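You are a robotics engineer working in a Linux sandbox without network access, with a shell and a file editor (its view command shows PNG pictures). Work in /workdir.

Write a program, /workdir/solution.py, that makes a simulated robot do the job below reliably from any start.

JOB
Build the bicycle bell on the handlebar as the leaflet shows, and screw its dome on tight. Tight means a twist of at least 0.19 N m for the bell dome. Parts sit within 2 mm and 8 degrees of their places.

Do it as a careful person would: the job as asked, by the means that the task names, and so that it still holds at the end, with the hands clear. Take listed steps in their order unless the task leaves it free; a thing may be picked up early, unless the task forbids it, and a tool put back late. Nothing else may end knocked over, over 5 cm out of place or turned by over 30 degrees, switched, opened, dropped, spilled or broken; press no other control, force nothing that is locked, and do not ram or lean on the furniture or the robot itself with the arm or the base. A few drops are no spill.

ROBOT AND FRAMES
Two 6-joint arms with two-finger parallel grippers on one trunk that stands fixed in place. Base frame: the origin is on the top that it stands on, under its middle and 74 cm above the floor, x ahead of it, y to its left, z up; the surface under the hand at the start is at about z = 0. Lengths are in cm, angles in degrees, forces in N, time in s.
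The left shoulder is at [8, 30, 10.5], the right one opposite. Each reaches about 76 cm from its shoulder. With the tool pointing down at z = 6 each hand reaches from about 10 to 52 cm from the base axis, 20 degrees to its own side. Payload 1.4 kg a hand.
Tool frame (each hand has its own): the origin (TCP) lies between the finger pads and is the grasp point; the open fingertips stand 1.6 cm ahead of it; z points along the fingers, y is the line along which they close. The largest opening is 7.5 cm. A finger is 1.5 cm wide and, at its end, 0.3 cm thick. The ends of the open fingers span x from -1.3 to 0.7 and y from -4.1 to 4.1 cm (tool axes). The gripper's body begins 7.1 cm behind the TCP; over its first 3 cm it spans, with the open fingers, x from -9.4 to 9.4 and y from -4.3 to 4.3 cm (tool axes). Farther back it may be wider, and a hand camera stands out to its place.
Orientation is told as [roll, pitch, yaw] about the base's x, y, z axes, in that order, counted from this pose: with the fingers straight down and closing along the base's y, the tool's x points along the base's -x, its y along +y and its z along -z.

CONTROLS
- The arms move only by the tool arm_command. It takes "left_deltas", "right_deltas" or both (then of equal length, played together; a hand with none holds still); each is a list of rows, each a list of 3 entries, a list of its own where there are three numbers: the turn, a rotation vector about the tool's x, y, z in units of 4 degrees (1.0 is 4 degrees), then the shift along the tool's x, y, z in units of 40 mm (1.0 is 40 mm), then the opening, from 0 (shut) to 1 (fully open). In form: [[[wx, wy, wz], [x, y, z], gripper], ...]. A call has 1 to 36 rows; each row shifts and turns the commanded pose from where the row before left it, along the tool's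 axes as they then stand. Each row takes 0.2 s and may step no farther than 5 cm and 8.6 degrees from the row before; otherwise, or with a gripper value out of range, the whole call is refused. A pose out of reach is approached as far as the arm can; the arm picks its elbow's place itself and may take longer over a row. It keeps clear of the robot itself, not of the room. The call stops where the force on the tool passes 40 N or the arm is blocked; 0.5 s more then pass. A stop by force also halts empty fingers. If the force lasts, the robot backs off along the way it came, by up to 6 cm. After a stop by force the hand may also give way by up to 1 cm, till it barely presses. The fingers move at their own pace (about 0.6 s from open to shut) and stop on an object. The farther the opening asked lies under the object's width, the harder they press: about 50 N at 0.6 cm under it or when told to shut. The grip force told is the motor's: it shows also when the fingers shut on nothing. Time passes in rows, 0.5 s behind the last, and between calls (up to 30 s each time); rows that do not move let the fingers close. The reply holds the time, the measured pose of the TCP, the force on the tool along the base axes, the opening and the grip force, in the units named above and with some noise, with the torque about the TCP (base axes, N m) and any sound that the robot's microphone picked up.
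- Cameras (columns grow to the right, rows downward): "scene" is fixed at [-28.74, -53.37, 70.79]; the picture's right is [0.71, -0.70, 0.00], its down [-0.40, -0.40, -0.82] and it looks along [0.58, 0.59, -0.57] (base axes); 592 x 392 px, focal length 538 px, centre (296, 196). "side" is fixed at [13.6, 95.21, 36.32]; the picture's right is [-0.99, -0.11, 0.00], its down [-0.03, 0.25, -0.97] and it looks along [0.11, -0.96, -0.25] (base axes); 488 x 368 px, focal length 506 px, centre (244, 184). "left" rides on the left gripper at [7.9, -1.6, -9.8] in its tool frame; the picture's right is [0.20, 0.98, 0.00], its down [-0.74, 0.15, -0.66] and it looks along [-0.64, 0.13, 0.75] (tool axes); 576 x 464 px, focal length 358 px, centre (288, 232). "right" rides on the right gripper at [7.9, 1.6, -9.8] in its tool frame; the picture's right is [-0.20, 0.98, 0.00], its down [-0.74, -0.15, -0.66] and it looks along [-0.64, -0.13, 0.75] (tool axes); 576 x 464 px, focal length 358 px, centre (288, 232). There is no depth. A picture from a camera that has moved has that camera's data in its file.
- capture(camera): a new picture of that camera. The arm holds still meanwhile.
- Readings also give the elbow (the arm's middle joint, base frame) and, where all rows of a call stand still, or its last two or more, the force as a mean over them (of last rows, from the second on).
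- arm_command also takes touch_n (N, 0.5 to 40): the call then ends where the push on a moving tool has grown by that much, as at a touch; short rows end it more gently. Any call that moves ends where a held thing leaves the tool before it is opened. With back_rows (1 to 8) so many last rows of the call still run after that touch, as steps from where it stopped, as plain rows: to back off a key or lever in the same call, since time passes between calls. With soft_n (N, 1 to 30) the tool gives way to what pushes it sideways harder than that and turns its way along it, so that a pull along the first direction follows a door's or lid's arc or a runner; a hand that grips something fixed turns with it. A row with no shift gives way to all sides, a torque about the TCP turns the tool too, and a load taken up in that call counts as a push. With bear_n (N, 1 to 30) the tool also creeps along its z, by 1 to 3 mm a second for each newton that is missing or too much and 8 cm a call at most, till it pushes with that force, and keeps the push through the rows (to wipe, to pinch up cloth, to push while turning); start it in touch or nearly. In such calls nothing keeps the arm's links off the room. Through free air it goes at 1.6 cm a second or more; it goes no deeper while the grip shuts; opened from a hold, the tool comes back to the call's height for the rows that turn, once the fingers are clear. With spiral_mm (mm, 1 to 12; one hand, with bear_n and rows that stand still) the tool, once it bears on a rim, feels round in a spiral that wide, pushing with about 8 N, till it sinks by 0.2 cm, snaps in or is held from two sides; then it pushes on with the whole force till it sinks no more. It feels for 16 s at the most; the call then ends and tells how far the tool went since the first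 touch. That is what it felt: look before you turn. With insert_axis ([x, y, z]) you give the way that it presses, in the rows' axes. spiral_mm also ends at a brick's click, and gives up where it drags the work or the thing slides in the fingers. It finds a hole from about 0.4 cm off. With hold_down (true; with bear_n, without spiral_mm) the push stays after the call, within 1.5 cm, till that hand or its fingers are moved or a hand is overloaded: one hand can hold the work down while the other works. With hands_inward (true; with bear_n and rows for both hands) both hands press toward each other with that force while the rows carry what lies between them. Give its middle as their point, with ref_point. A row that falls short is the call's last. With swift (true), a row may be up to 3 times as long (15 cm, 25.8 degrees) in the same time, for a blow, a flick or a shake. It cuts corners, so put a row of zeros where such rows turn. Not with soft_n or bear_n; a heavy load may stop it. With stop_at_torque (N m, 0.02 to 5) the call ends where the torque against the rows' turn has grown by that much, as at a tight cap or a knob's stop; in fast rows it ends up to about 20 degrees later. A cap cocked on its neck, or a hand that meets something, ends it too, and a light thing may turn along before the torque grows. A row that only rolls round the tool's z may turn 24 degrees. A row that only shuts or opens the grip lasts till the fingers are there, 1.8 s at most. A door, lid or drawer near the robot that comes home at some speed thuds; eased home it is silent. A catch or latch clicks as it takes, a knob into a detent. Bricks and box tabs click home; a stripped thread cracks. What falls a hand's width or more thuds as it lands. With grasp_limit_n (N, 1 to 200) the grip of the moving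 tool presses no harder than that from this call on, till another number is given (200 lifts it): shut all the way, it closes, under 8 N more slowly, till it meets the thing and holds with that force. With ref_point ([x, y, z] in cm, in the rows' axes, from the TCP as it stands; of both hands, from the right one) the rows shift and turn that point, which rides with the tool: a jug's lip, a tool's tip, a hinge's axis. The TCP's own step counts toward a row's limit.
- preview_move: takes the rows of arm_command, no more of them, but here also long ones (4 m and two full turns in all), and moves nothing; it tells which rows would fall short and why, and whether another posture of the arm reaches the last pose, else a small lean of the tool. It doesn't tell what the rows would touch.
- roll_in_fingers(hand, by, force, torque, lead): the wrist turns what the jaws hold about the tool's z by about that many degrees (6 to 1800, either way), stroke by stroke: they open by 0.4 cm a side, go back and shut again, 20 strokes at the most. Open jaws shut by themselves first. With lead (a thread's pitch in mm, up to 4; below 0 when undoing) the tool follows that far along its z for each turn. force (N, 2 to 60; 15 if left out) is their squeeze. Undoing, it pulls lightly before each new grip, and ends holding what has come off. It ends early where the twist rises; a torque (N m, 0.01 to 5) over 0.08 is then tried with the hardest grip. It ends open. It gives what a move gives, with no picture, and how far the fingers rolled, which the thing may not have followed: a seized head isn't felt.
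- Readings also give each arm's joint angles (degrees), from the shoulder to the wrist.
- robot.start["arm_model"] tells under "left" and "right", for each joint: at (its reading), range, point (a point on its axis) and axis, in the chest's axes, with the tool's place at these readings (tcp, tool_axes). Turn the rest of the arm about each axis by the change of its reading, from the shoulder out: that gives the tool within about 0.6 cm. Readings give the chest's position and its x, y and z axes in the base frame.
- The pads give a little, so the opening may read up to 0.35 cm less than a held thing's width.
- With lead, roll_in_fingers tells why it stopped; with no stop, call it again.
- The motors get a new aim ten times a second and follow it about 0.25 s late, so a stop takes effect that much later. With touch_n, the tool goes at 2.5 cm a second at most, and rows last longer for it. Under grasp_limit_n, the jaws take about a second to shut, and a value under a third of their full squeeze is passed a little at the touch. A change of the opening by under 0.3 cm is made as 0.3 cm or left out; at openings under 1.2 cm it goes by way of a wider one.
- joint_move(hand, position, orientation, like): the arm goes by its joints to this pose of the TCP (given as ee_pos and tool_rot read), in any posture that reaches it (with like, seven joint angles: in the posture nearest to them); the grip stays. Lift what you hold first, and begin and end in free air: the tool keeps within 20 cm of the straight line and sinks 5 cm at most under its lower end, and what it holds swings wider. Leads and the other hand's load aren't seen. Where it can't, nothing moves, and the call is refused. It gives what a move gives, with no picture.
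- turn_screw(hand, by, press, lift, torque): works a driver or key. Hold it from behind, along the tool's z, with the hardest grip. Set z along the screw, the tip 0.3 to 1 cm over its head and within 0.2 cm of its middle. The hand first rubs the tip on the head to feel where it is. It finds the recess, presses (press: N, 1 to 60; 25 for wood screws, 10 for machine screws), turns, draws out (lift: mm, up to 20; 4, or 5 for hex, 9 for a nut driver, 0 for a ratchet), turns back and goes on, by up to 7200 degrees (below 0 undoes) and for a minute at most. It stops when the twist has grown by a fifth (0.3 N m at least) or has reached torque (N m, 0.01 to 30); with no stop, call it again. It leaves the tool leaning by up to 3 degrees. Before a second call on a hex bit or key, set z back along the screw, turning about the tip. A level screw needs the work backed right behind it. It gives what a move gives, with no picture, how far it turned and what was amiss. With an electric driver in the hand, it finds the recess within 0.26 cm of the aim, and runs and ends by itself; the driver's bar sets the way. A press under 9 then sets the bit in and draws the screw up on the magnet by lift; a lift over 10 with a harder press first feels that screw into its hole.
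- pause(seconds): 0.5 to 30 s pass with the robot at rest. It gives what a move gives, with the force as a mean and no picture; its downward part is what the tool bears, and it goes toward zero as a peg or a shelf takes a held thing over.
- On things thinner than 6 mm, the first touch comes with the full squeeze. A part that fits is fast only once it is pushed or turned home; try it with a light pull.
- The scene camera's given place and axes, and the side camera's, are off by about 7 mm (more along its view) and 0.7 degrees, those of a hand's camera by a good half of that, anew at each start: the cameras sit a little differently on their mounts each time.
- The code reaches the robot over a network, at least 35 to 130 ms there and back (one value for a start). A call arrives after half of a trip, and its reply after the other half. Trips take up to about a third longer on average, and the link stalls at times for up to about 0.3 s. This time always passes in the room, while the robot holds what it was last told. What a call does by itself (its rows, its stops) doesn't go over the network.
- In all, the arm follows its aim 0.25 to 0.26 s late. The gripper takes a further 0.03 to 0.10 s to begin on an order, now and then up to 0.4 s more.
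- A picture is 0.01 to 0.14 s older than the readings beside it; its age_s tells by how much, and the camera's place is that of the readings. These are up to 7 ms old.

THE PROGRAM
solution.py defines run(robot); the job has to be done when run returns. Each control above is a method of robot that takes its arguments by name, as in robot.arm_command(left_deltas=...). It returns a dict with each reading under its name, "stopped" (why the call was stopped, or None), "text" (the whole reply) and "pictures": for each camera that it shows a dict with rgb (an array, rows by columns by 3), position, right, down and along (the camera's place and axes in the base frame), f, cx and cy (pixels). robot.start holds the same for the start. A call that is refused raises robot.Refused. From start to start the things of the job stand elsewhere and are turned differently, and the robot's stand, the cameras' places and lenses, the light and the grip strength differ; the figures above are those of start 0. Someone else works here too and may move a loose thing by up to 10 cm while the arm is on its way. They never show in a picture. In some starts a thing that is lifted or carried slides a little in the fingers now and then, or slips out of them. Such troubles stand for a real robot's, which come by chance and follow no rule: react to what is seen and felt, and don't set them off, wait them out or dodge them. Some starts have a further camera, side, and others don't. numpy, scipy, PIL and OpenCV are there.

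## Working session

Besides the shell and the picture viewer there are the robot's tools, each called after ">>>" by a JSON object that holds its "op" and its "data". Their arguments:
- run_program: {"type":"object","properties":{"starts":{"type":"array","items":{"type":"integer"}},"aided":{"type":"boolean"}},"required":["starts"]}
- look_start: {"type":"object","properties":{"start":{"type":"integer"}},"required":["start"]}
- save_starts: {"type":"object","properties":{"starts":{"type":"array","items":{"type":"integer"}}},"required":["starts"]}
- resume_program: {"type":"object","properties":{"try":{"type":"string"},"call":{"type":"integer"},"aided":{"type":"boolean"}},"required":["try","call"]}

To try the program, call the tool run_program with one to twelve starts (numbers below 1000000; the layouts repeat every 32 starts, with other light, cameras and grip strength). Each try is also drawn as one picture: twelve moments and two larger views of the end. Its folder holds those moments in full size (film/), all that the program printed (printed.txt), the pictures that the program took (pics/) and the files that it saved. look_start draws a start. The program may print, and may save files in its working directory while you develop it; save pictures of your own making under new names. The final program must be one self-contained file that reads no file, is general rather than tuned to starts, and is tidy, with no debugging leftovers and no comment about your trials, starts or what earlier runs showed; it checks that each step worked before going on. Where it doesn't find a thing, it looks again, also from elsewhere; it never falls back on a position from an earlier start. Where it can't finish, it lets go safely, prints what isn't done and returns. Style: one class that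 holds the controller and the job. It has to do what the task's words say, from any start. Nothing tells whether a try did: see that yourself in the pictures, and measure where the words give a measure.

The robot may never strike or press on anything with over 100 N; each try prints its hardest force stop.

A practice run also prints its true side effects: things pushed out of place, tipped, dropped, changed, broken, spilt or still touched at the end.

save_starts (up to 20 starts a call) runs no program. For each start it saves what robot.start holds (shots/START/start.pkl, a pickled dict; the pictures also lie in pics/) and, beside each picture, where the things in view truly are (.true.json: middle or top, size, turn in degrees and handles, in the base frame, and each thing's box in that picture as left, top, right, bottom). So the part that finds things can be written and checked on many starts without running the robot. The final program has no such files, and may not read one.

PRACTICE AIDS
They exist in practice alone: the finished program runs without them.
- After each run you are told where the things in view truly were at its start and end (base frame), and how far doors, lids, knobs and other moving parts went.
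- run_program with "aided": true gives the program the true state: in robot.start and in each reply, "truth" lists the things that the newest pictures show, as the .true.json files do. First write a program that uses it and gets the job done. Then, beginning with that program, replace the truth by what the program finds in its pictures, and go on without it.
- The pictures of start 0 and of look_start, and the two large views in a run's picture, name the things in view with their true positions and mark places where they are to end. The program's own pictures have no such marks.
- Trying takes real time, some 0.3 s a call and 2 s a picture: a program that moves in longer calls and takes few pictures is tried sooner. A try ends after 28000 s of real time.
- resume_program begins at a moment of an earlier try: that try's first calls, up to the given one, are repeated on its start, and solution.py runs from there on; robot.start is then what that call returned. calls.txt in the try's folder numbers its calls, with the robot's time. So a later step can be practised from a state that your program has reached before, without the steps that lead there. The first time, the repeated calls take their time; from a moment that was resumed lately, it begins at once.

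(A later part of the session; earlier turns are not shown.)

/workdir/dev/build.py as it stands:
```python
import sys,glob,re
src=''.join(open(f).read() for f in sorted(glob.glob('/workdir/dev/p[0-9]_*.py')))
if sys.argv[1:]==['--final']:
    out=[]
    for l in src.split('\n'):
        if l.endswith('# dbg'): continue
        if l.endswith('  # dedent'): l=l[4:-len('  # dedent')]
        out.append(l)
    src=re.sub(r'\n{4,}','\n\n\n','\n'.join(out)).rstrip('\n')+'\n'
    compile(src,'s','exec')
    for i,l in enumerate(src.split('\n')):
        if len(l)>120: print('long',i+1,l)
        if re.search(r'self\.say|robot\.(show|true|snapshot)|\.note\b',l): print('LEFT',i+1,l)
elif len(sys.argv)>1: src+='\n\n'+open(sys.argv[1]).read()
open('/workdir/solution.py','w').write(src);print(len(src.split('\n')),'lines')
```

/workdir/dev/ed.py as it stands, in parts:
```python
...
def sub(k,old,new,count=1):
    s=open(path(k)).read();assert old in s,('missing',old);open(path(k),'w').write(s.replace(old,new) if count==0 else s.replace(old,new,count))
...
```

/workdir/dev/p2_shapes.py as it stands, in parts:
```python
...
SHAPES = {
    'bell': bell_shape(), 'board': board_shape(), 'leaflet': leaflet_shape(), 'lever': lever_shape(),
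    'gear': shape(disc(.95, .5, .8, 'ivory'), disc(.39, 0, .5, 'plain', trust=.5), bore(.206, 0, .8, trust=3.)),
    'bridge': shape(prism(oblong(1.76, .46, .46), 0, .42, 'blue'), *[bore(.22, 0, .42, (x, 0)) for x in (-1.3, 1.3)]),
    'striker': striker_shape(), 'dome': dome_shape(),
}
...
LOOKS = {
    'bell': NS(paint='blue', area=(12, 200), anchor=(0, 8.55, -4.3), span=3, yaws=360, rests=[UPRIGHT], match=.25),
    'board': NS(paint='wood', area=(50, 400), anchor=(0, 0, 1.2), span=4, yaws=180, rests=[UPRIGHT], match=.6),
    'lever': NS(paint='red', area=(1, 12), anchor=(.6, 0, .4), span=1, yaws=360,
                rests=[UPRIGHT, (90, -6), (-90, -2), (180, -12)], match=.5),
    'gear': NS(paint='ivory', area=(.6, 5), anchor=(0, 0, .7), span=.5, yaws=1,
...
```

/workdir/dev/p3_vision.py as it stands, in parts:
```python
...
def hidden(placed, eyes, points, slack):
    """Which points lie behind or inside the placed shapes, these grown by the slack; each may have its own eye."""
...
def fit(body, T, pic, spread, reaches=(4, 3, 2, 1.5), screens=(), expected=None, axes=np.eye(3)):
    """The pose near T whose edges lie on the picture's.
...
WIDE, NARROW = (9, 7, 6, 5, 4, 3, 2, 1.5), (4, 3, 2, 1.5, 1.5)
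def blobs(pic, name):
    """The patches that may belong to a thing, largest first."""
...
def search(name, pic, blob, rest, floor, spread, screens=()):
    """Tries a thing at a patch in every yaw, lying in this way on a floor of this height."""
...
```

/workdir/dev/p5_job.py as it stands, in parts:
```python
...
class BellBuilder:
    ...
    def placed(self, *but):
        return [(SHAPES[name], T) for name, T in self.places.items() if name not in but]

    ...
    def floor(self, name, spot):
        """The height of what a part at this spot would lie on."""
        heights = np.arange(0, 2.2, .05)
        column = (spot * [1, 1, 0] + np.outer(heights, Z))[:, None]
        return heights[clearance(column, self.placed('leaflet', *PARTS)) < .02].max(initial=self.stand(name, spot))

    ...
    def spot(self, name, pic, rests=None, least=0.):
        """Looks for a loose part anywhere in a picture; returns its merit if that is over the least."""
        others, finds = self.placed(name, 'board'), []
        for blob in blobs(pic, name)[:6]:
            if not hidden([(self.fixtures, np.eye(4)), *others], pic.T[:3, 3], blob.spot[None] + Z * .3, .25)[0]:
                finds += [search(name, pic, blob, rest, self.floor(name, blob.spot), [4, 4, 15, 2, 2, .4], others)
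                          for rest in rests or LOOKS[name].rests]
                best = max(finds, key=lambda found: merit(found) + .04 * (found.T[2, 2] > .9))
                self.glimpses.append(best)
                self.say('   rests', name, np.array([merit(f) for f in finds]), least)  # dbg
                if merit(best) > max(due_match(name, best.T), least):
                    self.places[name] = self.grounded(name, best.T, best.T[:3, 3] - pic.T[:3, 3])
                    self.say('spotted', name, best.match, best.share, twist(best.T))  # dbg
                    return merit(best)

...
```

```bash
cd /workdir/dev; sed -n 930,1290p p5_job.py
```

```text
    def on_pin(self, hand, seat):
        """Tells whether the held part has gone onto its pin.

        If it stands on the pin's top instead, its height there tells how far off its distance from the camera is.
        """
        pic, held = self.view_bell(hand), self.arms[hand].held
        miss, length = self.miss(hand, seat), PARTS[held.name].entry - seat[2, 3]
        sunk = length + miss[5]
        self.say('home?', miss)  # dbg
        if sunk > min(length / 2, .42):
            return miss[5] < .4 and norm(miss[3:5]) < .35
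        ray = (pic.tool @ held.T - pic.T)[:3, 3]
        held.T = inv(pic.tool) @ shifted(pic.tool @ held.T, ray * np.clip(sunk, -.5, .5) / ray[2])
        return False

    def come_over(self, hand, seat):
        """Brings the held part down beside the post, till it is just over its pin."""
        held, bell = self.arms[hand].held, self.places['bell']
        wide = shifted(seat, .4 * unit(seat[:3, 3] * [1, 1, 0]))
        self.go(hand, bell @ shifted(wide, Z * HOVER) @ inv(held.T))
        self.line_up(hand, wide, POST_TOP + .6, .2)
        self.move(hand, bell @ shifted(wide, Z * (PARTS[held.name].entry + .6 - seat[2, 3])) @ inv(held.T), .5)

    def come_down(self, hand, seat):
        """Lines the held part up with its pin and lowers it till it bears. Returns its height over the seat."""
        held = self.arms[hand].held
        self.line_up(hand, seat, PARTS[held.name].entry + .45, .07)
        self.robot.snapshot(self)  # dbg
        return self.lower(hand, self.places['bell'] @ seat @ inv(held.T), .5)

    def inspect(self, name, pic, *absent):
        """Measures how a part sits on its pin. Returns its turn and its height from the seat, or None if unseen."""
        part, screens = PARTS[name], self.placed(name, *absent)
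        if name == 'dome' and any(self.inspect(under, pic, name) for under in ('bridge', 'striker')):
            return None
        seats = self.places['bell'] @ part.seat @ pose(np.outer(part.alike, Z))
        seat = seats[norm(gap(seats, self.places[name])[:, :3], axis=1).argmin()]
        yaws = range(-80, 81, 20) if name in TURNING else (0,)
        starts = [shifted(seat, Z * height) @ pose(Z * yaw)
                  for height in np.arange(0, part.entry - part.seat[2, 3], .4) for yaw in yaws]
        found = max((fit(in_hand(SHAPES[name]), T, pic, [2, 2, 10, .02, .02, .15], WIDE[1:], screens) for T in starts),
                    key=lambda found: found.match * min(found.share, .2))
        off = gap(found.T, seat)
        self.say('inspect', name, found.match, found.share, off)  # dbg
        self.robot.show(pic, [(name, found.T), ('bell', self.places['bell'])], 'seated')  # dbg
        is_possible = norm(off[3:5]) < .2 and (name == 'dome' or off[5] > -.25) and (name in TURNING or abs(off[2]) < 4)
        if found.match > part.match and found.share > .15 and is_possible:
            self.places[name] = nudged(seat, off * [0, 0, name in TURNING, 0, 0, off[5] > .15])
            return NS(seat=seat, turn=off[2] * (name in TURNING), height=off[5])

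    def views_of(self, name):
        """Yields pictures of a part on the bell: from where the hand is, then from the places that show it best."""
        pic, place, views = self.look(self.active), self.places[name], []
        if self.anchor('bell', pic, ADRIFT):
            yield pic
        for hand, arm in self.arms.items():
            tools = pose(np.outer(range(0, 360, 30), Z), place[:3, 3] * [1, 1, 0] + Z * 14) @ DOWN
            for tool in tools[(inverse(arm, tools)[1] > 3) & (self.room(hand, tools, WIDEST) > 1)]:
                arm.lens.T = tool @ arm.mount
                share = edges(SHAPES[name], place, arm.lens, [(OPEN_HAND, tool), *self.placed(name)]).share
                views.append(NS(hand=hand, tool=tool, share=share))
        for _ in range(3):
            view = max(views, key=lambda view: view.share / (1 + self.repeats(view.tool)))
            self.aim(view.hand, view.tool)
            yield self.view_bell(view.hand)

    def take_seated(self, name, hand, taking, width):
        """Takes hold of a part that is on its pin."""
        tool = self.places[name] @ taking
        self.tried.append(tool)
        self.doubt_parts()
        self.arms[hand].opening = width + NEAR
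        self.go(hand, drawn(tool, HOVER))
        for distance in (HOVER, 1.5):
            self.settle(hand, drawn(tool, distance), .08)
            self.view_bell(hand)
        self.take(name, NS(hand=hand, taking=taking, grasp=taking, width=width))

    def grasp_seated(self, name, goal):
        """Takes hold of a part on its pin in such a way that it can be moved to the goal. Returns the hand."""
        part, here = PARTS[name], self.places[name]
        effort = np.array([self.efforts(hand, name, np.array([here, goal]), (0, NEAR)).max(0) for hand in HANDS])
        h, spin, g = np.unravel_index((effort + 1.5 * ~part.grasps.seats).argmin(), effort.shape)
        self.say('grasp seated', name, HANDS[h], effort.min(), part.grasps.widths[g])  # dbg
        if effort.min() > 30:
            raise Trouble(f'there is no room to take hold of the {name}')
        self.take_seated(name, HANDS[h], pose(Z * part.alike[spin]) @ part.grasps.tools[g], part.grasps.widths[g])
        return HANDS[h]

    def reseat(self, name, seat, anew):
        """Turns a part that is on its pin to its place and lets it down, or else puts it on anew."""
        here = self.places[name]
        hand = self.grasp_seated(name, seat)
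        if anew:
            self.move(hand, shifted(self.tool(hand), Z * HOVER), .7)
            return self.fit_on(hand, seat)
        held, level = self.arms[hand].held, shifted(seat, Z * (here - seat)[2, 3])
        try:
            self.follow(hand, between(here, level, 1., 3.) @ inv(held.T))
            self.lower(hand, seat @ inv(held.T))
        finally:
            self.let_go(hand)

    def set_right(self, name):
        """Makes sure that a part sits down on its seat and points the right way."""
        was_high, is_topmost = False, name == self.assembled()[-1]
        for _ in range(5):
            found = next(filter(None, (self.inspect(name, pic) for pic in self.views_of(name))), None)
            if not found:
                raise Trouble(f'the {name} is not on its pin')
            is_high = found.height > .17 and is_topmost
            if abs(found.turn) < (3.5 if is_topmost else 4.5) and not is_high:
                return
            self.reseat(name, found.seat, is_high and was_high)
            was_high = is_high and not was_high
        raise Trouble(f'the {name} does not stay in its place')

    def fit_on(self, hand, place):
        """Puts the held part on its pin and leaves it there."""
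        held, seat = self.arms[hand].held, inv(self.places['bell']) @ place
        self.doubt_parts()
        self.come_over(hand, seat)
        for aside in (0, 0, .1, -.1, 0, .17, -.17):  # along the tool's x, of which its camera tells least
            self.come_down(hand, shifted(seat, aside * (seat @ inv(held.T))[:3, 0] * [1, 1, 0]))
            if self.on_pin(hand, seat):
                return self.let_go(hand)
            rise = self.miss(hand, seat)[5] + PARTS[held.name].entry + .75 - seat[2, 3]
            self.move(hand, shifted(self.tool(hand), Z * rise), .5)
        raise Trouble(f'the {held.name} would not go on')

    # -- screwing

    def stroke(self, hand, from_above=False):
        """The hand's poses on the dome, clockwise, over the longest arc that it can turn.

        If it is to come from above, the arc begins where the arm reaches high enough for that.
        """
        arm, dome = self.arms[hand], PARTS['dome']
        tools = self.places['bell'] @ pose(np.outer(range(360, -360, -7), Z)) @ dome.seat @ dome.grasps.tools[0]
        low, lifted, high = (inverse(arm, shifted(tools, Z * height))[1] for height in (0, LIFT, HOVER))
        free = (np.minimum(low, lifted) > 4) & (self.room(hand, tools, 2 * DOME_RADIUS + NEAR, *PARTS) > 0)
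        k = max(np.split(np.arange(len(tools)), np.flatnonzero(~free)), key=len)[1:]
        return tools[k[from_above * np.r_[np.minimum(high[k], 4), -90].argmax():]]

    def round_post(self, hand, turns):
        """The tool's poses when it is turned clockwise about the post by these angles."""
        bell = self.places['bell']
        return bell @ pose(np.outer(turns, -Z)) @ inv(bell) @ self.tool(hand)

    def is_fast(self, hand):
        """Tries with a light pull whether the held part is fast."""
        low, pulled = self.tool(hand)[2, 3], 0
        for _ in range(14):
            self.move(hand, shifted(self.tool(hand), Z * .25))
            if self.tool(hand)[2, 3] > low + .4:
                return False
            pulled += .25 * (self.reading[hand + '_force'][2] < 0)
            if self.reading[hand + '_force'][2] < -5:
                break
        self.say('fast', pulled, self.tool(hand)[2, 3] - low, self.reading[hand + '_force'][2])  # dbg
        self.move(hand, shifted(self.tool(hand), -Z * pulled))
        return True

    def start_thread(self, hand, stroke):
        """Turns the dome a little while pressing it on the post, and makes sure that the thread has taken."""
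        self.stay(hand, 2, bear_n=7)
        self.follow(hand, self.round_post(hand, 7 * np.arange(1, min(len(stroke), 15))), bear_n=7, stop_at_torque=.3)
        self.say('start', self.miss(hand, PARTS['dome'].seat)[3:], self.reading[hand + '_force'], self.reading[hand + '_wrist_torque'])  # dbg
        if not self.is_fast(hand):
            raise Trouble('the thread of the dome has not taken')

    def grip_anew(self, hand, stroke):
        """Opens the fingers, turns back, and grips the dome again."""
        self.grip(hand, 2 * DOME_RADIUS + NEAR)
        back = shifted(stroke[self.along(hand, stroke)::-1], Z * LIFT)
        self.follow(hand, np.r_[between(self.tool(hand), back[0], .5), back])
        self.settle(hand, stroke[0], .1, 3)
        self.say('regrip', gap(stroke[0], self.tool(hand)))  # dbg
        self.grip(hand, 0, grasp_limit_n=25)
        if abs(self.width(hand) + .15 - 2 * DOME_RADIUS) > .4:
            raise Trouble('the fingers missed the dome')

    def tighten(self, hand):
        """Turns on in small steps till the twist is well over what is asked."""
        twists = [0]
        while len(twists) < 30 and np.mean(twists[-2:]) < 2 * TIGHT:
            self.follow(hand, self.round_post(hand, [1.5] * 4))
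            twists.append(self.reading[hand + '_wrist_torque'][2])
        self.say('twists', np.array(twists))  # dbg
        return np.mean(twists[-2:]) >= 2 * TIGHT

    def set_dome_on(self, hand):
        """Sets the held dome on the post, and starts its thread."""
        stroke = self.stroke(hand, True)
        if len(stroke) < 5:
            raise Trouble(f'the {hand} hand cannot turn the dome')
        seat = inv(self.places['bell']) @ stroke[0] @ inv(PARTS['dome'].grasps.tools[0])
        self.doubt_parts()
        self.come_over(hand, seat)
        if self.come_down(hand, seat) > .6:
            raise Trouble('the dome rests on something')
        self.start_thread(hand, stroke)

    def retake_dome(self):
        """Takes hold of the dome on the post, and makes sure that its thread has taken. Returns the hand."""
        hand = max(HANDS, key=lambda hand: len(self.stroke(hand, True)))
        stroke = self.stroke(hand, True)
        self.take_seated('dome', hand, inv(self.places['dome']) @ stroke[0], 2 * DOME_RADIUS)
        self.start_thread(hand, stroke)
        return hand

    def screw_tight(self, hand):
        """Screws the started dome down, stroke by stroke, and leaves it."""
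        self.arms[hand].held, self.places['dome'] = None, self.places['bell'] @ PARTS['dome'].seat
        self.robot.snapshot(self)  # dbg
        stroke = self.stroke(hand)
        turned = 7 * self.along(hand, stroke)
        while turned < 6 * 360:
            self.grip_anew(hand, stroke)
            stopped = self.follow(hand, stroke[1:], stop_at_torque=.18)
            turned += 7 * max(self.along(hand, stroke), 4)
            self.say('stroke', turned, self.reading[hand + '_force'], self.reading[hand + '_wrist_torque'])  # dbg
            if stopped:
                self.grip_anew(hand, stroke)
                if self.tighten(hand):
                    self.checked = set(PARTS) - {'lever'}
                    self.grip(hand, 2 * DOME_RADIUS + NEAR)
                    return self.draw_back(hand)
        raise Trouble('the dome does not get tight')

    # -- the job

    def is_on_pin(self, name):
        if name not in self.places:
            return False
        off = gap(self.places[name], self.places['bell'] @ PARTS[name].seat)
        return norm(off[3:5]) < .2 and abs(off[5]) < PARTS[name].entry and self.places[name][2, 2] > .95

    def assembled(self):
        """The parts that are on their pins, up to the first one that isn't."""
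        return list(takewhile(self.is_on_pin, PARTS))

    def doubt_parts(self):
        """Has the parts on the bell checked again, as far as a tight dome doesn't shut them in."""
        self.checked -= {'lever'} if 'dome' in self.checked else set(PARTS)

    def check(self, name):
        if name != 'dome':
            self.set_right(name)
            self.checked |= {name, 'gear'} if name == 'bridge' else {name}  # the bridge keeps the gear on its pin
        else:
            self.screw_tight(self.retake_dome())

    def take_off(self, name):
        """Lays a part on the table that lies astray on the bell, or is in the way of an earlier one."""
        if 'dome' in self.checked:
            raise Failure('the lever is not to be seen in its place under the dome')
        self.doubt_parts()
        if self.is_on_pin(name):
            hand = self.grasp_seated(name, self.places[name])
            self.move(hand, shifted(self.tool(hand), Z * HOVER), .7)
        else:
            hand = self.pick(name).hand
        self.put_down(hand, self.resting_place(hand))

    def advance(self, name):
        """Takes a part one leg nearer to its seat."""
        leg = self.pick(name)
        if leg.hands_over:
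            self.hand_over(leg.hand)
        elif not leg.seats:
            self.put_down(leg.hand, leg.goal)
        elif name != 'dome':
            self.fit_on(leg.hand, leg.goal)
        else:
            self.set_dome_on(leg.hand)
            self.screw_tight(leg.hand)

    def proceed(self):
        """Does what is due next, and tells whether the job is done."""
        self.robot.snapshot(self)  # dbg
        for name in PARTS:
            if name not in self.places:
                self.find_again(name)
        on = self.assembled()
        missing = list(PARTS)[len(on):]
        due = ([(self.take_off, name) for name in missing[::-1] if self.over_bell(self.places[name])]
               + [(self.check, name) for name in on[::-1] if name not in self.checked]
               + [(self.advance, name) for name in missing])
        for step, name in due[:1]:
            self.say('==', step.__name__, name)  # dbg
            try:
                step(name)
            except TROUBLES:
                self.last_known[name] = self.places.pop(name, self.tool(self.active))
                self.doubt_parts()
                raise
        return not due

    def free_hands(self):
        """Draws the hands out of the work, and lays down what one of them still holds."""
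        for hand, arm in sorted(self.arms.items(), key=lambda item: bool(item[1].held)):
            is_stuck = self.reading[hand + '_force'][2] < -12
            if is_stuck or not self.holds(hand):
                arm.held = None
            if not arm.parked:
                if not arm.held:
                    self.grip(hand, self.width(hand) + .15 + RELEASE)
                if self.arms[partner(hand)].held:
                    self.move(hand, backed(self.tool(hand), HOVER), .7)
                elif self.tool(hand)[2, 3] < 12:
                    self.draw_back(hand)
            if arm.held:
                self.put_down(hand, self.resting_place(hand))

    def persist(self, step, tries):
        """Repeats a step till it tells that it is through. A trouble costs three tries, and the hands are freed."""
        trouble = None
        while tries > 0:
            try:
                if trouble:
                    self.free_hands()
                if step():
                    return
                trouble, tries = None, tries - 1
            except TROUBLES as caught:
                self.say('TROUBLE', caught if isinstance(caught, Trouble) else __import__('traceback').format_exc())  # dbg
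                trouble, tries = caught, tries - 3
        raise Failure(trouble or 'the parts do not stay in their places')

    def withdraw(self):
        self.free_hands()
        for hand in sorted(HANDS, key=lambda hand: hand != self.active):
            self.park(hand)
        return True

    def build(self):
        try:
            if not self.places:  # dbg
                for hand in HANDS:  # dedent
                    self.move(hand, shifted(self.tool(hand), [-10, 0, 3]), 3)  # dedent
                self.persist(self.survey, 9)  # dedent
            self.persist(self.proceed, 100)
        except (Failure, Trouble) as failure:
            undone = [f'{"check" if name in self.assembled() else "fit"} the {name}'
                      for name in PARTS if name not in self.checked]
            print(f'Stopped: {failure}. Still to do: {", ".join(undone)}.')
        try:
            self.persist(self.withdraw, 9)
        except Failure as failure:
            print(f'The hands are not clear: {failure}.')


def run(robot):
    robot = __import__('logged').Logged(robot, globals())  # dbg
    try:  # dbg
        BellBuilder(robot).build()  # dedent
    finally: robot.save()  # dbg
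```

```bash
cd /workdir/dev; cat p3_vision.py; cat g30.py
```

```text
# --------------------------------------------------------------------------------------------- vision

HORIZON_DIP = .1  # how far under the level a mirror shows the far edge of the table


def ramp(value, low, high):
    return np.clip((value - low) / (high - low), 0, 1)


def tinge_of(shot):
    """A camera's colour cast, from the darker half of a picture, where the grey table and fingers are."""
    pixels = shot['rgb'].reshape(-1, 3)
    light = pixels.mean(1)
    grey = pixels[light <= np.median(light)].mean(0)
    return grey / grey.mean()


def picture(shot, tinge=1):
    """A picture made ready for fitting: its tone, how much each pixel looks like each paint, and its camera."""
    rgb = (shot['rgb'] / tinge).astype(np.float32)
    r, g, b = np.moveaxis(cv2.GaussianBlur(rgb, (0, 0), .8), 2, 0)
    light = (r + g + b) / 3 + 10
    warm = ramp((r - b) / light, .14, .3)
    red = ramp((r - np.maximum(g, b)) / light, .4, .75)
    blue = ramp((b - np.maximum(r, g)) / light, .17, .36)
    bright = ramp(np.minimum(r, b), 70, 120)
    yellow = (np.minimum(r, g) - b) / light
    brass = ramp(cv2.morphologyEx(yellow.clip(np.median(yellow)), cv2.MORPH_TOPHAT, np.ones((27, 27))), .08, .24)
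    tints = [0 * r, red, blue, brass, warm * (1 - red), (1 - warm) * (1 - blue) * bright, bright]
    T = pose(shift=shot['position'])
    T[:3, :3] = Rotation.from_matrix(np.transpose([shot['right'], shot['down'], shot['along']])).as_matrix()
    return NS(tone=cv2.GaussianBlur(np.sqrt(rgb + 4), (0, 0), .6), tints=np.array(tints), T=T, f=shot['f'],
              glare=ramp(light, 190, 230), centre=np.array([shot['cx'], shot['cy']]) - .5,
              size=np.array(rgb.shape[1::-1]), screens=[])


def project(pic, points):
    seen = carry(inv(pic.T), points)
    return seen[..., :2] / np.maximum(seen[..., 2:], 1e-3) * pic.f + pic.centre


def framed(pic, pixels, border=3):
    return ((pixels > border) & (pixels < pic.size - 1 - border)).all(-1)


def ray_through(pic, pixel):
    return unit(pic.T[:3, :3] @ np.r_[(pixel - pic.centre) / pic.f, 1])


def cast(pic, pixel, height):
    """Where the ray through a pixel comes down to this height."""
    ray = ray_through(pic, pixel)
    return pic.T[:3, 3] + ray * (height - pic.T[2, 3]) / min(ray[2], -1e-3)


def hidden(placed, eyes, points, slack):
    """Which points lie behind or inside the placed shapes, these grown by the slack; each may have its own eye."""
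    out = np.zeros(len(points), bool)
    for body, T in placed:
        back = inv(T)
        ends = carry(back, eyes), carry(back, points)
        for solid in body.solids:
            a, b = np.broadcast_arrays(*(end @ solid.normals.T - solid.offsets - slack for end in ends))
            near = ~((a > 0) & (b > 0)).any(1)
            a, b = a[near], b[near]
            cross = a / np.where(a == b, 1e-9, a - b)
            out[near] |= np.where(a > 0, cross, 0).max(1) < np.where(b > 0, cross, 1).min(1)
    return out


def uncovered(pic):
    """Which pixels show something else than the camera's own hand."""
    pixels = np.mgrid[2:pic.size[1]:4, 2:pic.size[0]:4][::-1]
    far = carry(pic.T, 20 * np.c_[(pixels.reshape(2, -1).T - pic.centre) / pic.f, np.ones(pixels[0].size)])
    free = ~hidden(pic.screens, pic.T[:3, 3], far, .15).reshape(pixels.shape[1:])
    return cv2.resize(free.astype(np.uint8), tuple(pic.size), interpolation=cv2.INTER_NEAREST)


def edges(body, T, pic, screens=(), stride=1):
    """The edge points of a shape that the picture should show, with their pixels and outward directions."""
    eye = carry(inv(T), pic.T[:3, 3])
    rays, faces = unit(eye - body.points), np.array([body.face_a, body.face_b])
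    facing = (faces * rays).sum(2)
    front, skyward = facing > 0, 2 * facing * (faces @ T[2, :3]) > rays @ T[2, :3] - HORIZON_DIP
    outline = (front[0] != front[1]) & ~body.hole
    horizon = (skyward[0] != skyward[1]) & body.mirror & front.all(0)
    k = np.flatnonzero((outline | horizon | body.crease & front.any(0)) & (body.trust > 0))[::stride]
    k = k[~hidden([(body, np.eye(4))], eye, body.points[k], -.012)]
    points = carry(T, body.points[k])
    pixels = project(pic, points)
    run = project(pic, carry(T, body.points[k] + body.runs[k])) - pixels
    normals = unit(run[:, ::-1] * [1, -1])
    outward = project(pic, carry(T, body.points[k] + .01 * (body.face_a[k] + body.face_b[k]))) - pixels
    normals *= np.where((normals * outward).sum(1, keepdims=True) < 0, -1, 1)
    weight = np.minimum(norm(run, axis=1), 6) * body.trust[k] * np.where(outline | horizon | body.hole, 1, .4)[k]
    paint = np.where(horizon, PAINTS.index('ivory'), body.paint * outline)[k]
    shown = framed(pic, pixels) & ~hidden([*pic.screens, *screens], pic.T[:3, 3], points, .06)
    return NS(points=points[shown], pixels=pixels[shown], normals=normals[shown], weight=weight[shown],
              paint=paint[shown], share=weight[shown].sum() / max(weight.sum(), 1e-9))


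def tint_at(pic, paint, pixels, glare=0.):
    """How much these pixels look like a paint; glare, which may hide any paint, counts for this much."""
    column, row = np.moveaxis(np.clip(np.rint(pixels).astype(int), 0, pic.size - 1), -1, 0)
    return np.maximum(pic.tints[paint, row, column], glare * pic.glare[row, column])


def tone_at(pic, pixels):
    return cv2.remap(pic.tone, pixels.astype(np.float32), None, cv2.INTER_LINEAR, borderMode=cv2.BORDER_REPLICATE)


def probe(pic, edge, reach):
    """How far outward of each edge point the likeliest edge of the picture lies, and how clear it is."""
    steps = np.arange(-reach - .5, reach + .51, .25)
    line = edge.pixels[:, None] + steps[:, None] * edge.normals[:, None]
    aside = edge.normals[:, None, ::-1] * [.7, -.7]
    profile = (tone_at(pic, line - aside) + tone_at(pic, line) + tone_at(pic, line + aside)) / 3
    slope, steps, line = norm(profile[:, 4:] - profile[:, :-4], axis=2), steps[2:-2], line[:, 2:-2]
    peak = np.pad((slope[:, 1:-1] >= slope[:, 2:]) & (slope[:, 1:-1] > slope[:, :-2]), ((0, 0), (1, 1)))
    across, paint = 2 * edge.normals[:, None], edge.paint[:, None]
    parting = tint_at(pic, paint, line - across, .4) - tint_at(pic, paint, line + across)
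    fitting = np.where(paint > 0, .25 + ramp(parting, 0, .5), 1)
    merit = peak * np.minimum(slope, 2) * fitting * np.exp(-.5 * (steps / (.7 * reach)) ** 2)
    i, j = np.arange(len(merit)), merit.argmax(1).clip(2, len(steps) - 3)
    before, top, after = slope[i, j - 2], slope[i, j], slope[i, j + 2]
    between = np.clip(.25 * (before - after) / np.minimum(before - 2 * top + after, -1e-6), -.25, .25)
    return steps[j] + between, np.minimum(top, 1) ** 2 * np.minimum(fitting[i, j], 1) * (merit.max(1) > .05)


def fit(body, T, pic, spread, reaches=(4, 3, 2, 1.5), screens=(), expected=None, axes=np.eye(3)):
    """The pose near T whose edges lie on the picture's.

    spread tells how far it may be turned and shifted from the expected pose, along the given axes.
    """
    expected, axes = T if expected is None else expected, np.kron(np.eye(2), axes)
    stiffness = axes / np.square(spread) @ axes.T
    for reach in reaches:
        edge = edges(body, T, pic, screens)
        if len(edge.points) < 12:
            return NS(T=T, match=0., share=0., sureness=0 * stiffness)
        miss, clear = probe(pic, edge, reach)
        weight = edge.weight * clear / (1 + (miss / (.1 * reach ** 2 + .3)) ** 2) / max(reach, 2)
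        seen = carry(inv(pic.T), edge.points)
        by_shift = (np.c_[edge.normals, -(edge.normals * seen[:, :2]).sum(1) / seen[:, 2]]
                    * pic.f / seen[:, 2:]) @ pic.T[:3, :3].T
        J = np.c_[np.radians(np.cross(edge.points - T[:3, 3], by_shift)), by_shift]
        sureness = J.T @ (J * weight[:, None])
        step = np.linalg.solve(sureness + stiffness, J.T @ (weight * miss) + stiffness @ gap(expected, T))
        T = nudged(T, step)
    found = np.average(clear * np.exp(-(miss - J @ step) ** 2), weights=edge.weight)
    painted = (edge.paint > 0) * edge.weight
    inside = (tint_at(pic, edge.paint, edge.pixels - 2 * edge.normals, .7) @ painted + 1) / (painted.sum() + 1)
    return NS(T=T, match=found * np.sqrt(inside), share=edge.share, sureness=sureness)


def merit(found):
    return found.match * np.sqrt(found.share)


def slide(body, T, pic, span, screens=(), width=2.5):
    """Slides a shape across the picture, up to span pixels, to where its edges fall best; level, if seen from above."""
    edge = edges(body, T, pic, screens, stride=2 + len(body.points) // 1500)
    if len(edge.points) < 8:
        return 0., T
    count = int(np.ceil(span / width))
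    shifts = np.mgrid[-count:count + 1, -count:count + 1].reshape(2, -1).T * width
    inner, outer = (edge.pixels + shifts[:, None] + side * width * edge.normals for side in (-1, 1))
    contrast = np.minimum(norm(tone_at(pic, inner) - tone_at(pic, outer), axis=2) / 3, 1)
    parting = tint_at(pic, edge.paint, inner) - tint_at(pic, edge.paint, outer)
    scores = np.average(contrast + parting, axis=1, weights=edge.weight) * np.sqrt(edge.share)
    middle = edge.points.mean(0)
    sight, ray = middle - pic.T[:3, 3], ray_through(pic, project(pic, middle) + shifts[scores.argmax()])
    normal = Z if ray[2] < -.35 else sight
    return scores.max(), shifted(T, ray * (sight @ normal) / (ray @ normal) - sight)


WIDE, NARROW = (9, 7, 6, 5, 4, 3, 2, 1.5), (4, 3, 2, 1.5, 1.5)


def blobs(pic, name):
    """The patches that may belong to a thing, largest first."""
    look = LOOKS[name]
    mask = (pic.tints[PAINTS.index(look.paint)] > .5) * uncovered(pic)
    _, _, stats, middles = cv2.connectedComponentsWithStats(mask)
    found = []
    for count, pixel in zip(stats[1:, 4], middles[1:]):
        spot = cast(pic, pixel, 1.2)
        scale = pic.f / norm(spot - pic.T[:3, 3])
        if look.area[0] < count / scale ** 2 < look.area[1] and scale > 7 and norm(spot) < 70:
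            found.append(NS(pixel=pixel, spot=spot, scale=scale, area=count / scale ** 2))
    return sorted(found, key=lambda blob: -blob.area)


def search(name, pic, blob, rest, floor, spread, screens=()):
    """Tries a thing at a patch in every yaw, lying in this way on a floor of this height."""
    body, look = SHAPES[name], LOOKS[name]
    poses = pose(np.outer(range(0, 360 if rest[0] % 180 else look.yaws, 12), Z)) @ lying(name, rest, floor)
    spot, large = cast(pic, blob.pixel, carry(poses[0], look.anchor)[2]), look.span > 2
    tries = sorted((slide(body, shifted(T, spot - carry(T, look.anchor)), pic, look.span * blob.scale, screens,
                          6 if large else 2) for T in poses), key=lambda tried: -tried[0])
    reaches = (18, 13) + WIDE if large else WIDE[3:]
    return max((fit(body, T, pic, spread, reaches, screens) for _, T in tries[:3]), key=lambda found: found.match)


def locate(body, expected, pic, spread, screens=()):
    """The pose of a large thing that may show far from where it is expected."""
    starts = [(expected, WIDE), (expected, (24, 18, 13) + WIDE), (slide(body, expected, pic, 60, screens, 5)[1], WIDE)]
    return max((fit(body, T, pic, spread, reaches, screens, expected) for T, reaches in starts),
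               key=lambda found: found.match)


def measure(body, pic, expected, tight, loose, screens=(), axes=np.eye(3)):
    """The pose of a thing near the expected one: within the tight spread, unless the loose one fits clearly better."""
    starts = [(expected, NARROW), (expected, WIDE), (slide(body, expected, pic, 15, screens)[1], WIDE[2:])]
    near, free = (max((fit(body, T, pic, spread, reaches, screens, expected, axes) for T, reaches in starts),
                      key=lambda found: found.match) for spread in (tight, loose))
    near.note = free.note = np.r_[near.match, free.match, gap(free.T, near.T)]  # dbg
    return free if free.match > 1.05 * near.match + .05 else near


def camera_on_tool(pic):
    """Corrects the told place of a hand's camera by where its own fingers show in a picture."""
    view = NS(**vars(pic))
    view.T, view.screens = DOWN @ inv(pic.tool) @ pic.T, []
    starts = [slide(pic.fingers, shifted(DOWN, Z * depth), view, 24)[1] for depth in (-.4, 0, .4)]
    best = max((fit(pic.fingers, T, view, [.3, .3, .3, .5, .5, .5], WIDE) for T in starts), key=lambda f: f.match)
    return inv(best.T) @ view.T


def find_leaflet(pics, bell):
    """The leaflet's pose behind the handlebar, from where its printed face and its bright foot stand out."""
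    lean = np.array([np.sin(np.radians(LEAFLET_LEAN)), 0, np.cos(np.radians(LEAFLET_LEAN))])
    foot, rises = np.outer(np.linspace(-19, 19, 8), Y), np.outer(np.linspace(3, 27, 5), lean)
    face = np.r_[rises - 18 * Y, rises - 6 * Y, rises + 6 * Y, rises + 18 * Y]
    beside = np.r_[rises - 24 * Y, rises + 24 * Y]
    grid = np.mgrid[-30:31:2, 5:36, -20:51:2].reshape(3, -1).T
    poses = bell @ pose(np.outer(grid[:, 0], Z), np.c_[grid[:, 1:], np.full(len(grid), -TABLE_TO_FLOOR)])
    scores = np.zeros(len(poses))
    for pic in pics:
        bright, brush = pic.tints[PAINTS.index('bright')], np.ones((5, 5))
        lines = cv2.morphologyEx(pic.tone.mean(2), cv2.MORPH_BLACKHAT, brush) * cv2.dilate(bright, brush)
        printed, free = ramp(cv2.blur(lines, (31, 31)), .03, .12), uncovered(pic)
        for image, points, weight in ((bright, foot + 1.3 * lean, 2), (bright, foot - 1.5 * X, -2),
                                      (printed, face, 1), (printed, beside, -1)):
            pixels = project(pic, carry(poses, points))
            column, row = np.moveaxis(np.clip(pixels, 0, pic.size - 1).astype(int), -1, 0)
            votes = (image - .4 * (weight > 0)) * free
            scores += weight * (votes[row, column] * framed(pic, pixels)).sum(1)
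    return poses[scores.argmax()]
import pickle,numpy as np
R=[r for k in (0,1) for r in pickle.load(open(f'lean{k}.pkl','rb'))]
for n in ('lever','gear','bridge','striker','dome'):
    A=[r for r in R if r[2]==n];good=[r for r in A if r[5]<3];bad=[r for r in A if r[5]>=3]
    print(n,len(good),len(bad),'false top std',np.sort([r[3]/r[9] for r in bad])[-4:].round(2),'lean',np.sort([r[4]/r[10] for r in bad])[-6:].round(2))
    g=[r for r in good if r[4]*.8>max(r[3],r[10])]
    print('   lean wins',[(r[0][-3:],r[1],round(r[3],2),round(r[4],2),int(r[6]),int(r[7]),r[8]) for r in g])
```

```bash
cd /workdir/dev; cat > ed55.py <<'EOF'
from ed import *
sub(5, '''        others, finds = self.placed(name, 'board'), []
        for blob in blobs(pic, name)[:6]:
            if not hidden([(self.fixtures, np.eye(4)), *others], pic.T[:3, 3], blob.spot[None] + Z * .3, .25)[0]:
                finds += [search(name, pic, blob, rest, self.floor(name, blob.spot), [4, 4, 15, 2, 2, .4], others)
                          for rest in rests or LOOKS[name].rests]
                best''', '''        others, finds = self.placed(name, 'board'), []
        for blob in blobs(pic, name)[:6]:
            if not hidden([(self.fixtures, np.eye(4)), *others], pic.T[:3, 3], blob.spot[None] + Z * .3, .25)[0]:
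                for rest in rests or LOOKS[name].rests:
                    level = search(name, pic, blob, rest, self.floor(name, blob.spot), [4, 4, 15, 2, 2, .4], others)
                    leaning = fit(SHAPES[name], level.T, pic, [20, 20, 20, 2, 2, .6], WIDE, others)
                    leaning.match *= .8  # the freer fit has to be clearly better
                    finds += [level, leaning]
                best''')
EOF
cat ed.py; python ed55.py; python build.py; grep -n "leaning" p5_job.py; rm -f ../runs/04[0-5]_*/state*.pkl; df -h /workdir | tail -1
```

```text
"""edit helpers: meth(name,text) replaces/adds a method in p5, sub(file,old,new)"""
import re,glob
def path(k): return glob.glob(f'/workdir/dev/p{k}_*.py')[0]
def sub(k,old,new,count=1):
    s=open(path(k)).read();assert old in s,('missing',old);open(path(k),'w').write(s.replace(old,new) if count==0 else s.replace(old,new,count))
def span(s,name,ind):
    m=re.search(rf'^{ind}def {name}\(',s,re.M)
    if not m: return None
    n=re.search(rf'\n\n+(?={ind}(def |# -- )|\S)',s[m.start():])
    return m.start(),m.start()+(n.start() if n else len(s)-m.start())
def meth(text,after=None,k=5):
    text=text.strip('\n');ind=text[:len(text)-len(text.lstrip())];name=re.search(r'def (\w+)',text).group(1)
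    s=open(path(k)).read();sp=span(s,name,ind)
    if sp: s=s[:sp[0]]+text+s[sp[1]:]
    else: e=span(s,after,ind)[1];s=s[:e]+('\n\n' if ind else '\n\n\n')+text+s[e:]
    open(path(k),'w').write(s)
def drop(name,k=5,ind='    '):
    s=open(path(k)).read();a,b=span(s,name,ind);open(path(k),'w').write(s[:a].rstrip('\n')+s[b:])
2009 lines
179:        """T lifted to this height, if lower, and leaning outward as far as the arm needs for that."""
346:                    leaning = fit(SHAPES[name], level.T, pic, [20, 20, 20, 2, 2, .6], WIDE, others)
347:                    leaning.match *= .8  # the freer fit has to be clearly better
348:                    finds += [level, leaning]
/dev/vda        252G   27G   55G  33% /
```

>>> {"op": "run_program", "data": {"starts": [489,521,553,504,487,480,499,500,509,493,501,496], "aided": true}}

```text
start 489: the program ran to its end; ended at 1026 s after 631 calls; force stops 0; side effects: none; picture: runs/047_start489/film.png
truly, at the start (base frame, cm): thumb lever middle [37.1, -1.9, 0.7], turned -112.0 degrees; gear middle [20.8, 17.8, 2.0], turned -99.0 degrees; bridge middle [13.9, 11.3, 2.2], turned -99.0 degrees; striker middle [14.4, 24.2, 0.8], turned -88.0 degrees; bell dome middle [19.1, -0.8, 1.3], turned 41.0 degrees; bell leaflet middle [56.4, 11.0, 13.3], turned -74.0 degrees; bell parts board middle [17.3, 14.3, 1.1], turned -99.0 degrees
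truly, at the end (base frame, cm): thumb lever middle [28.1, -11.8, 7.9], turned -86.0 degrees; gear middle [30.5, -9.6, 7.6], turned 73.0 degrees; bridge middle [29.6, -10.5, 8.3], turned -137.0 degrees; striker middle [30.5, -11.0, 8.4], turned 89.0 degrees; bell dome middle [30.5, -11.0, 9.1], turned 105.0 degrees; bell parts board middle [17.2, 14.3, 1.1], turned -99.0 degrees; bell leaflet middle [56.4, 11.0, 13.3], turned -74.0 degrees
   [163 arm_command] STOP stopped in row 6 (left hand): the held thing left the tool; the commanded pose is now the measured one []
 270.9 #163 TROUBLE the gear has slipped out of the fingers
 561.8 #350 TROUBLE the fingers missed the striker
 738.1 #464 TROUBLE a finger has come down on something by the dome

start 521: the program ran to its end; ended at 863 s after 531 calls; force stops 0; side effects: none; picture: runs/047_start521/film.png
truly, at the start (base frame, cm): bell dome middle [19.1, -0.8, 1.3], turned 41.0 degrees; bell leaflet middle [56.4, 11.0, 13.3], turned -74.0 degrees; bell parts board middle [17.3, 14.3, 1.1], turned -99.0 degrees
truly, at the end (base frame, cm): thumb lever middle [28.1, -11.8, 7.9], turned -90.0 degrees; gear middle [30.5, -9.7, 7.6], turned -76.0 degrees; bridge middle [29.6, -10.5, 8.3], turned -137.0 degrees; striker middle [30.5, -11.0, 8.4], turned 91.0 degrees; bell dome middle [30.5, -11.0, 9.1], turned -125.0 degrees; bell parts board middle [17.1, 14.2, 1.1], turned -98.0 degrees; bell leaflet middle [56.4, 11.0, 13.3], turned -74.0 degrees

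start 553: the program ran to its end; ended at 808 s after 466 calls; force stops 0; side effects: none; picture: runs/047_start553/film.png
truly, at the start (base frame, cm): thumb lever middle [37.1, -1.9, 0.7], turned -112.0 degrees; gear middle [20.8, 17.8, 2.0], turned -99.0 degrees; bridge middle [13.9, 11.3, 2.2], turned -99.0 degrees; striker middle [14.4, 24.2, 0.8], turned -88.0 degrees; bell dome middle [19.1, -0.8, 1.3], turned 41.0 degrees; bell leaflet middle [56.4, 11.0, 13.3], turned -74.0 degrees; bell parts board middle [17.3, 14.3, 1.1], turned -99.0 degrees
truly, at the end (base frame, cm): thumb lever middle [28.1, -11.8, 7.9], turned -89.0 degrees; gear middle [30.5, -9.7, 7.6], turned -75.0 degrees; bridge middle [29.5, -10.5, 8.3], turned -138.0 degrees; striker middle [30.6, -11.0, 8.4], turned 90.0 degrees; bell dome middle [30.5, -11.0, 9.1], turned -127.0 degrees; bell parts board middle [17.2, 14.2, 1.1], turned -98.0 degrees; blue plug middle [20.2, 70.0, 0.8], turned 0.0 degrees; bell leaflet middle [56.4, 11.0, 13.3], turned -74.0 degrees
 397.2 #244 TROUBLE a finger has come down on something by the striker

start 504: the program ran to its end; ended at 699 s after 434 calls; force stops 0; side effects: none; picture: runs/047_start504/film.png
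truly, at the start (base frame, cm): thumb lever middle [20.1, -6.0, 0.7], turned -113.0 degrees; gear middle [18.4, 15.0, 2.0], turned -100.0 degrees; bridge middle [11.4, 8.7, 2.2], turned -100.0 degrees; bell dome middle [15.8, -15.9, 1.3], turned 31.0 degrees; bell leaflet middle [48.0, 7.8, 13.3], turned -102.0 degrees; bell parts board middle [14.8, 11.6, 1.1], turned -100.0 degrees
truly, at the end (base frame, cm): thumb lever middle [23.1, -6.8, 7.9], turned -89.0 degrees; gear middle [25.5, -4.6, 7.6], turned 98.0 degrees; bridge middle [24.5, -5.5, 8.3], turned -137.0 degrees; striker middle [25.5, -6.0, 8.4], turned -91.0 degrees; bell dome middle [25.5, -6.0, 9.1], turned -169.0 degrees; bell parts board middle [14.7, 11.7, 1.1], turned -100.0 degrees; bell leaflet middle [48.0, 7.8, 13.3], turned -102.0 degrees; blue plug middle [15.2, 75.0, 0.8], turned 0.0 degrees

start 487: the program ran to its end; ended at 798 s after 542 calls; force stops 0; side effects: none; picture: runs/047_start487/film.png
truly, at the start (base frame, cm): thumb lever middle [21.9, 23.9, 1.9], turned -26.0 degrees; bridge middle [24.3, 14.5, 2.2], turned -93.0 degrees; striker middle [26.9, -12.3, 0.7], turned 39.0 degrees; bell dome middle [30.9, -34.3, 1.3], turned -24.0 degrees; bell leaflet middle [58.5, 21.7, 13.3], turned -83.0 degrees; bell parts board middle [27.3, 17.8, 1.1], turned -93.0 degrees
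truly, at the end (base frame, cm): thumb lever middle [28.1, -6.8, 7.9], turned -89.0 degrees; striker middle [30.5, -6.0, 8.4], turned 91.0 degrees; bell dome middle [30.5, -6.0, 9.1], turned 55.0 degrees; bell parts board middle [27.3, 17.8, 1.1], turned -93.0 degrees; bell leaflet middle [58.5, 21.7, 13.3], turned -83.0 degrees; blue plug middle [20.2, 75.0, 0.8], turned 0.0 degrees; white plug middle [11.2, 75.1, 0.6], turned 0.0 degrees
 144.8 #84 TROUBLE the lever has turned too far in the fingers

start 480: the program ran to its end; ended at 688 s after 447 calls; force stops 0; side effects: none; picture: runs/047_start480/film.png
truly, at the start (base frame, cm): thumb lever middle [39.3, -10.0, 0.7], turned 24.0 degrees; gear middle [24.2, 14.8, 2.0], turned -93.0 degrees; bridge middle [18.1, 7.6, 2.2], turned -93.0 degrees; striker middle [23.6, 0.9, 0.7], turned -114.0 degrees; bell dome middle [22.8, -19.9, 1.3], turned 95.0 degrees; bell leaflet middle [50.0, 27.8, 13.3], turned -89.0 degrees; bell parts board middle [21.0, 10.9, 1.1], turned -93.0 degrees
truly, at the end (base frame, cm): thumb lever middle [28.1, -6.8, 7.9], turned -88.0 degrees; gear middle [30.5, -4.6, 7.6], turned -95.0 degrees; bridge middle [29.5, -5.5, 8.3], turned 43.0 degrees; striker middle [30.5, -6.0, 8.4], turned 91.0 degrees; bell dome middle [30.5, -6.0, 9.1], turned 161.0 degrees; bell leaflet middle [50.0, 27.8, 13.3], turned -89.0 degrees; bell parts board middle [21.0, 11.0, 1.1], turned -92.0 degrees

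start 499: the program ran to its end; ended at 681 s after 426 calls; force stops 0; side effects: none; picture: runs/047_start499/film.png
truly, at the start (base frame, cm): thumb lever middle [24.1, 9.4, 0.7], turned 164.0 degrees; gear middle [51.9, 28.7, 2.0], turned -137.0 degrees; bridge middle [42.5, 27.8, 2.2], turned -137.0 degrees; striker middle [51.4, 38.9, 0.7], turned -47.0 degrees; bell dome middle [9.4, 12.5, 1.3], turned -99.0 degrees; bell parts board middle [47.0, 28.2, 1.1], turned -137.0 degrees; bell leaflet middle [70.1, 6.3, 13.3], turned -141.0 degrees
truly, at the end (base frame, cm): thumb lever middle [29.2, 10.7, 7.9], turned -132.0 degrees; bell dome middle [31.5, 9.5, 9.1], turned -8.0 degrees; bell parts board middle [47.0, 28.2, 1.1], turned -137.0 degrees

start 500: the program ran to its end; ended at 897 s after 602 calls; force stops 0; side effects: none; picture: runs/047_start500/film.png
truly, at the start (base frame, cm): thumb lever middle [36.3, 1.2, 0.7], turned 76.0 degrees; gear middle [27.9, 19.7, 2.0], turned -117.0 degrees; bridge middle [19.3, 15.6, 2.2], turned -117.0 degrees; striker middle [25.6, -0.1, 0.6], turned -121.0 degrees; bell dome middle [37.9, -35.1, 1.3], turned -120.0 degrees; bell leaflet middle [54.0, 25.8, 13.3], turned -96.0 degrees; bell parts board middle [23.4, 17.5, 1.1], turned -117.0 degrees
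truly, at the end (base frame, cm): thumb lever middle [28.1, -6.8, 7.9], turned -90.0 degrees; bridge middle [29.5, -5.6, 8.3], turned -137.0 degrees; striker middle [30.5, -6.0, 8.4], turned -90.0 degrees; bell dome middle [30.5, -6.0, 9.1], turned 145.0 degrees; bell parts board middle [23.4, 17.5, 1.1], turned -117.0 degrees; bell leaflet middle [54.0, 25.8, 13.3], turned -96.0 degrees; blue plug middle [20.2, 75.0, 0.8], turned 0.0 degrees; white plug middle [11.2, 75.1, 0.6], turned 0.0 degrees
   [102 arm_command] STOP stopped in row 6 (left hand): the held thing left the tool; the commanded pose is now the measured one []
 181.0 #102 TROUBLE the gear has slipped out of the fingers
 568.5 #394 TROUBLE the striker has turned too far in the fingers

start 509: the program ran to its end; ended at 631 s after 443 calls; force stops 0; side effects: none; picture: runs/047_start509/film.png
truly, at the start (base frame, cm): thumb lever middle [26.3, -28.4, 0.7], turned -100.0 degrees; gear middle [32.0, 13.1, 2.0], turned -114.0 degrees; bridge middle [23.6, 8.7, 2.2], turned -114.0 degrees; striker middle [25.7, 19.2, 1.9], turned 107.0 degrees; bell dome middle [24.1, -18.4, 1.3], turned -13.0 degrees; bell parts board middle [27.6, 10.7, 1.1], turned -114.0 degrees; bell leaflet middle [54.5, -0.5, 13.3], turned -83.0 degrees; blue plug middle [20.2, 65.0, 0.8], turned 0.0 degrees
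truly, at the end (base frame, cm): thumb lever middle [28.1, -16.8, 7.9], turned -90.0 degrees; gear middle [30.5, -14.7, 7.6], turned 124.0 degrees; striker middle [30.4, -16.0, 8.4], turned 90.0 degrees; bell dome middle [30.5, -16.0, 9.1], turned -9.0 degrees; bell parts board middle [27.6, 10.7, 1.1], turned -114.0 degrees; blue plug middle [20.2, 65.0, 0.8], turned 0.0 degrees

start 493: the program ran to its end; ended at 745 s after 504 calls; force stops 0; side effects: none; picture: runs/047_start493/film.png
truly, at the start (base frame, cm): thumb lever middle [42.3, 39.3, 0.7], turned -11.0 degrees; gear middle [54.1, 25.3, 2.0], turned -160.0 degrees; bridge middle [45.0, 28.1, 2.2], turned -160.0 degrees; striker middle [46.4, 9.9, 0.7], turned 94.0 degrees; bell dome middle [7.2, 6.7, 1.3], turned -21.0 degrees; bell parts board middle [49.3, 26.7, 1.1], turned -160.0 degrees; bell leaflet middle [69.2, 7.3, 13.3], turned -139.0 degrees
truly, at the end (base frame, cm): thumb lever middle [29.2, 10.7, 7.9], turned -134.0 degrees; gear middle [32.4, 10.5, 7.6], turned 106.0 degrees; bridge middle [31.1, 10.6, 8.3], turned 178.0 degrees; striker middle [31.5, 9.6, 8.4], turned 45.0 degrees; bell dome middle [31.5, 9.5, 9.1], turned -152.0 degrees; bell parts board middle [49.3, 26.7, 1.1], turned -160.0 degrees
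   [335 arm_command] STOP stopped in row 6 (left hand): the force on the tool changed by as much as was asked; the commanded pose now lies on the row's line, as far along as the tool got []
 444.8 #336 TROUBLE the left hand has run into something

start 501: the program ran to its end; ended at 946 s after 630 calls; force stops 1, the hardest at 40 N; side effects: none; picture: runs/047_start501/film.png
truly, at the start (base frame, cm): thumb lever middle [20.2, 11.8, 0.7], turned 32.0 degrees; gear middle [31.7, 27.5, 2.0], turned -90.0 degrees; bridge middle [25.9, 20.0, 2.2], turned -90.0 degrees; striker middle [18.0, 24.2, 0.7], turned 128.0 degrees; bell dome middle [27.1, -7.4, 1.3], turned 93.0 degrees; bell parts board middle [28.7, 23.5, 1.1], turned -90.0 degrees; bell leaflet middle [49.9, 12.6, 13.3], turned -86.0 degrees
truly, at the end (base frame, cm): thumb lever middle [28.1, -1.8, 7.9], turned -89.0 degrees; gear middle [30.5, 0.3, 7.6], turned 74.0 degrees; bridge middle [29.5, -0.5, 8.3], turned -137.0 degrees; striker middle [30.5, -1.0, 8.4], turned -91.0 degrees; bell dome middle [30.5, -1.0, 9.1], turned -128.0 degrees; bell parts board middle [28.6, 23.5, 1.1], turned -90.0 degrees; bell leaflet middle [49.9, 12.6, 13.3], turned -86.0 degrees
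 441.1 #365 TROUBLE a finger has come down on something by the dome
 463.8 #376 TROUBLE the dome lies out of reach
   [415 arm_command] STOP stopped in row 1 (left hand): the force on the tool passed its limit at 40 N (the readings are from after the stop); the commanded pose is now the measured one []
 556.2 #415 TROUBLE stopped in row 1 (left hand): the force on the tool passed its limit at 40 N (the readings are from after the stop); the commanded pose is now the measured one
 896.4 #602 TROUBLE the base of the bell is not to be seen

start 496: the program ran to its end; ended at 768 s after 509 calls; force stops 0; side effects: none; picture: runs/047_start496/film.png
truly, at the start (base frame, cm): thumb lever middle [22.1, 0.7, 1.3], turned -109.0 degrees; gear middle [24.2, 13.6, 2.0], turned -110.0 degrees; bridge middle [16.1, 8.6, 2.2], turned -110.0 degrees; striker middle [35.2, 17.2, 0.7], turned 144.0 degrees; bell dome middle [25.5, -21.4, 1.3], turned 97.0 degrees; bell leaflet middle [53.3, 10.2, 13.3], turned -93.0 degrees; bell parts board middle [20.0, 10.9, 1.1], turned -110.0 degrees; blue plug middle [20.2, 65.0, 0.8], turned 0.0 degrees
truly, at the end (base frame, cm): thumb lever middle [28.1, -16.8, 7.9], turned -89.0 degrees; striker middle [30.4, -16.0, 8.4], turned 91.0 degrees; bell dome middle [30.5, -16.0, 9.1], turned 75.0 degrees; bell parts board middle [20.0, 10.9, 1.1], turned -110.0 degrees; white plug middle [11.2, 65.1, 0.6], turned 0.0 degrees; bell leaflet middle [53.3, 10.2, 13.3], turned -93.0 degrees
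```

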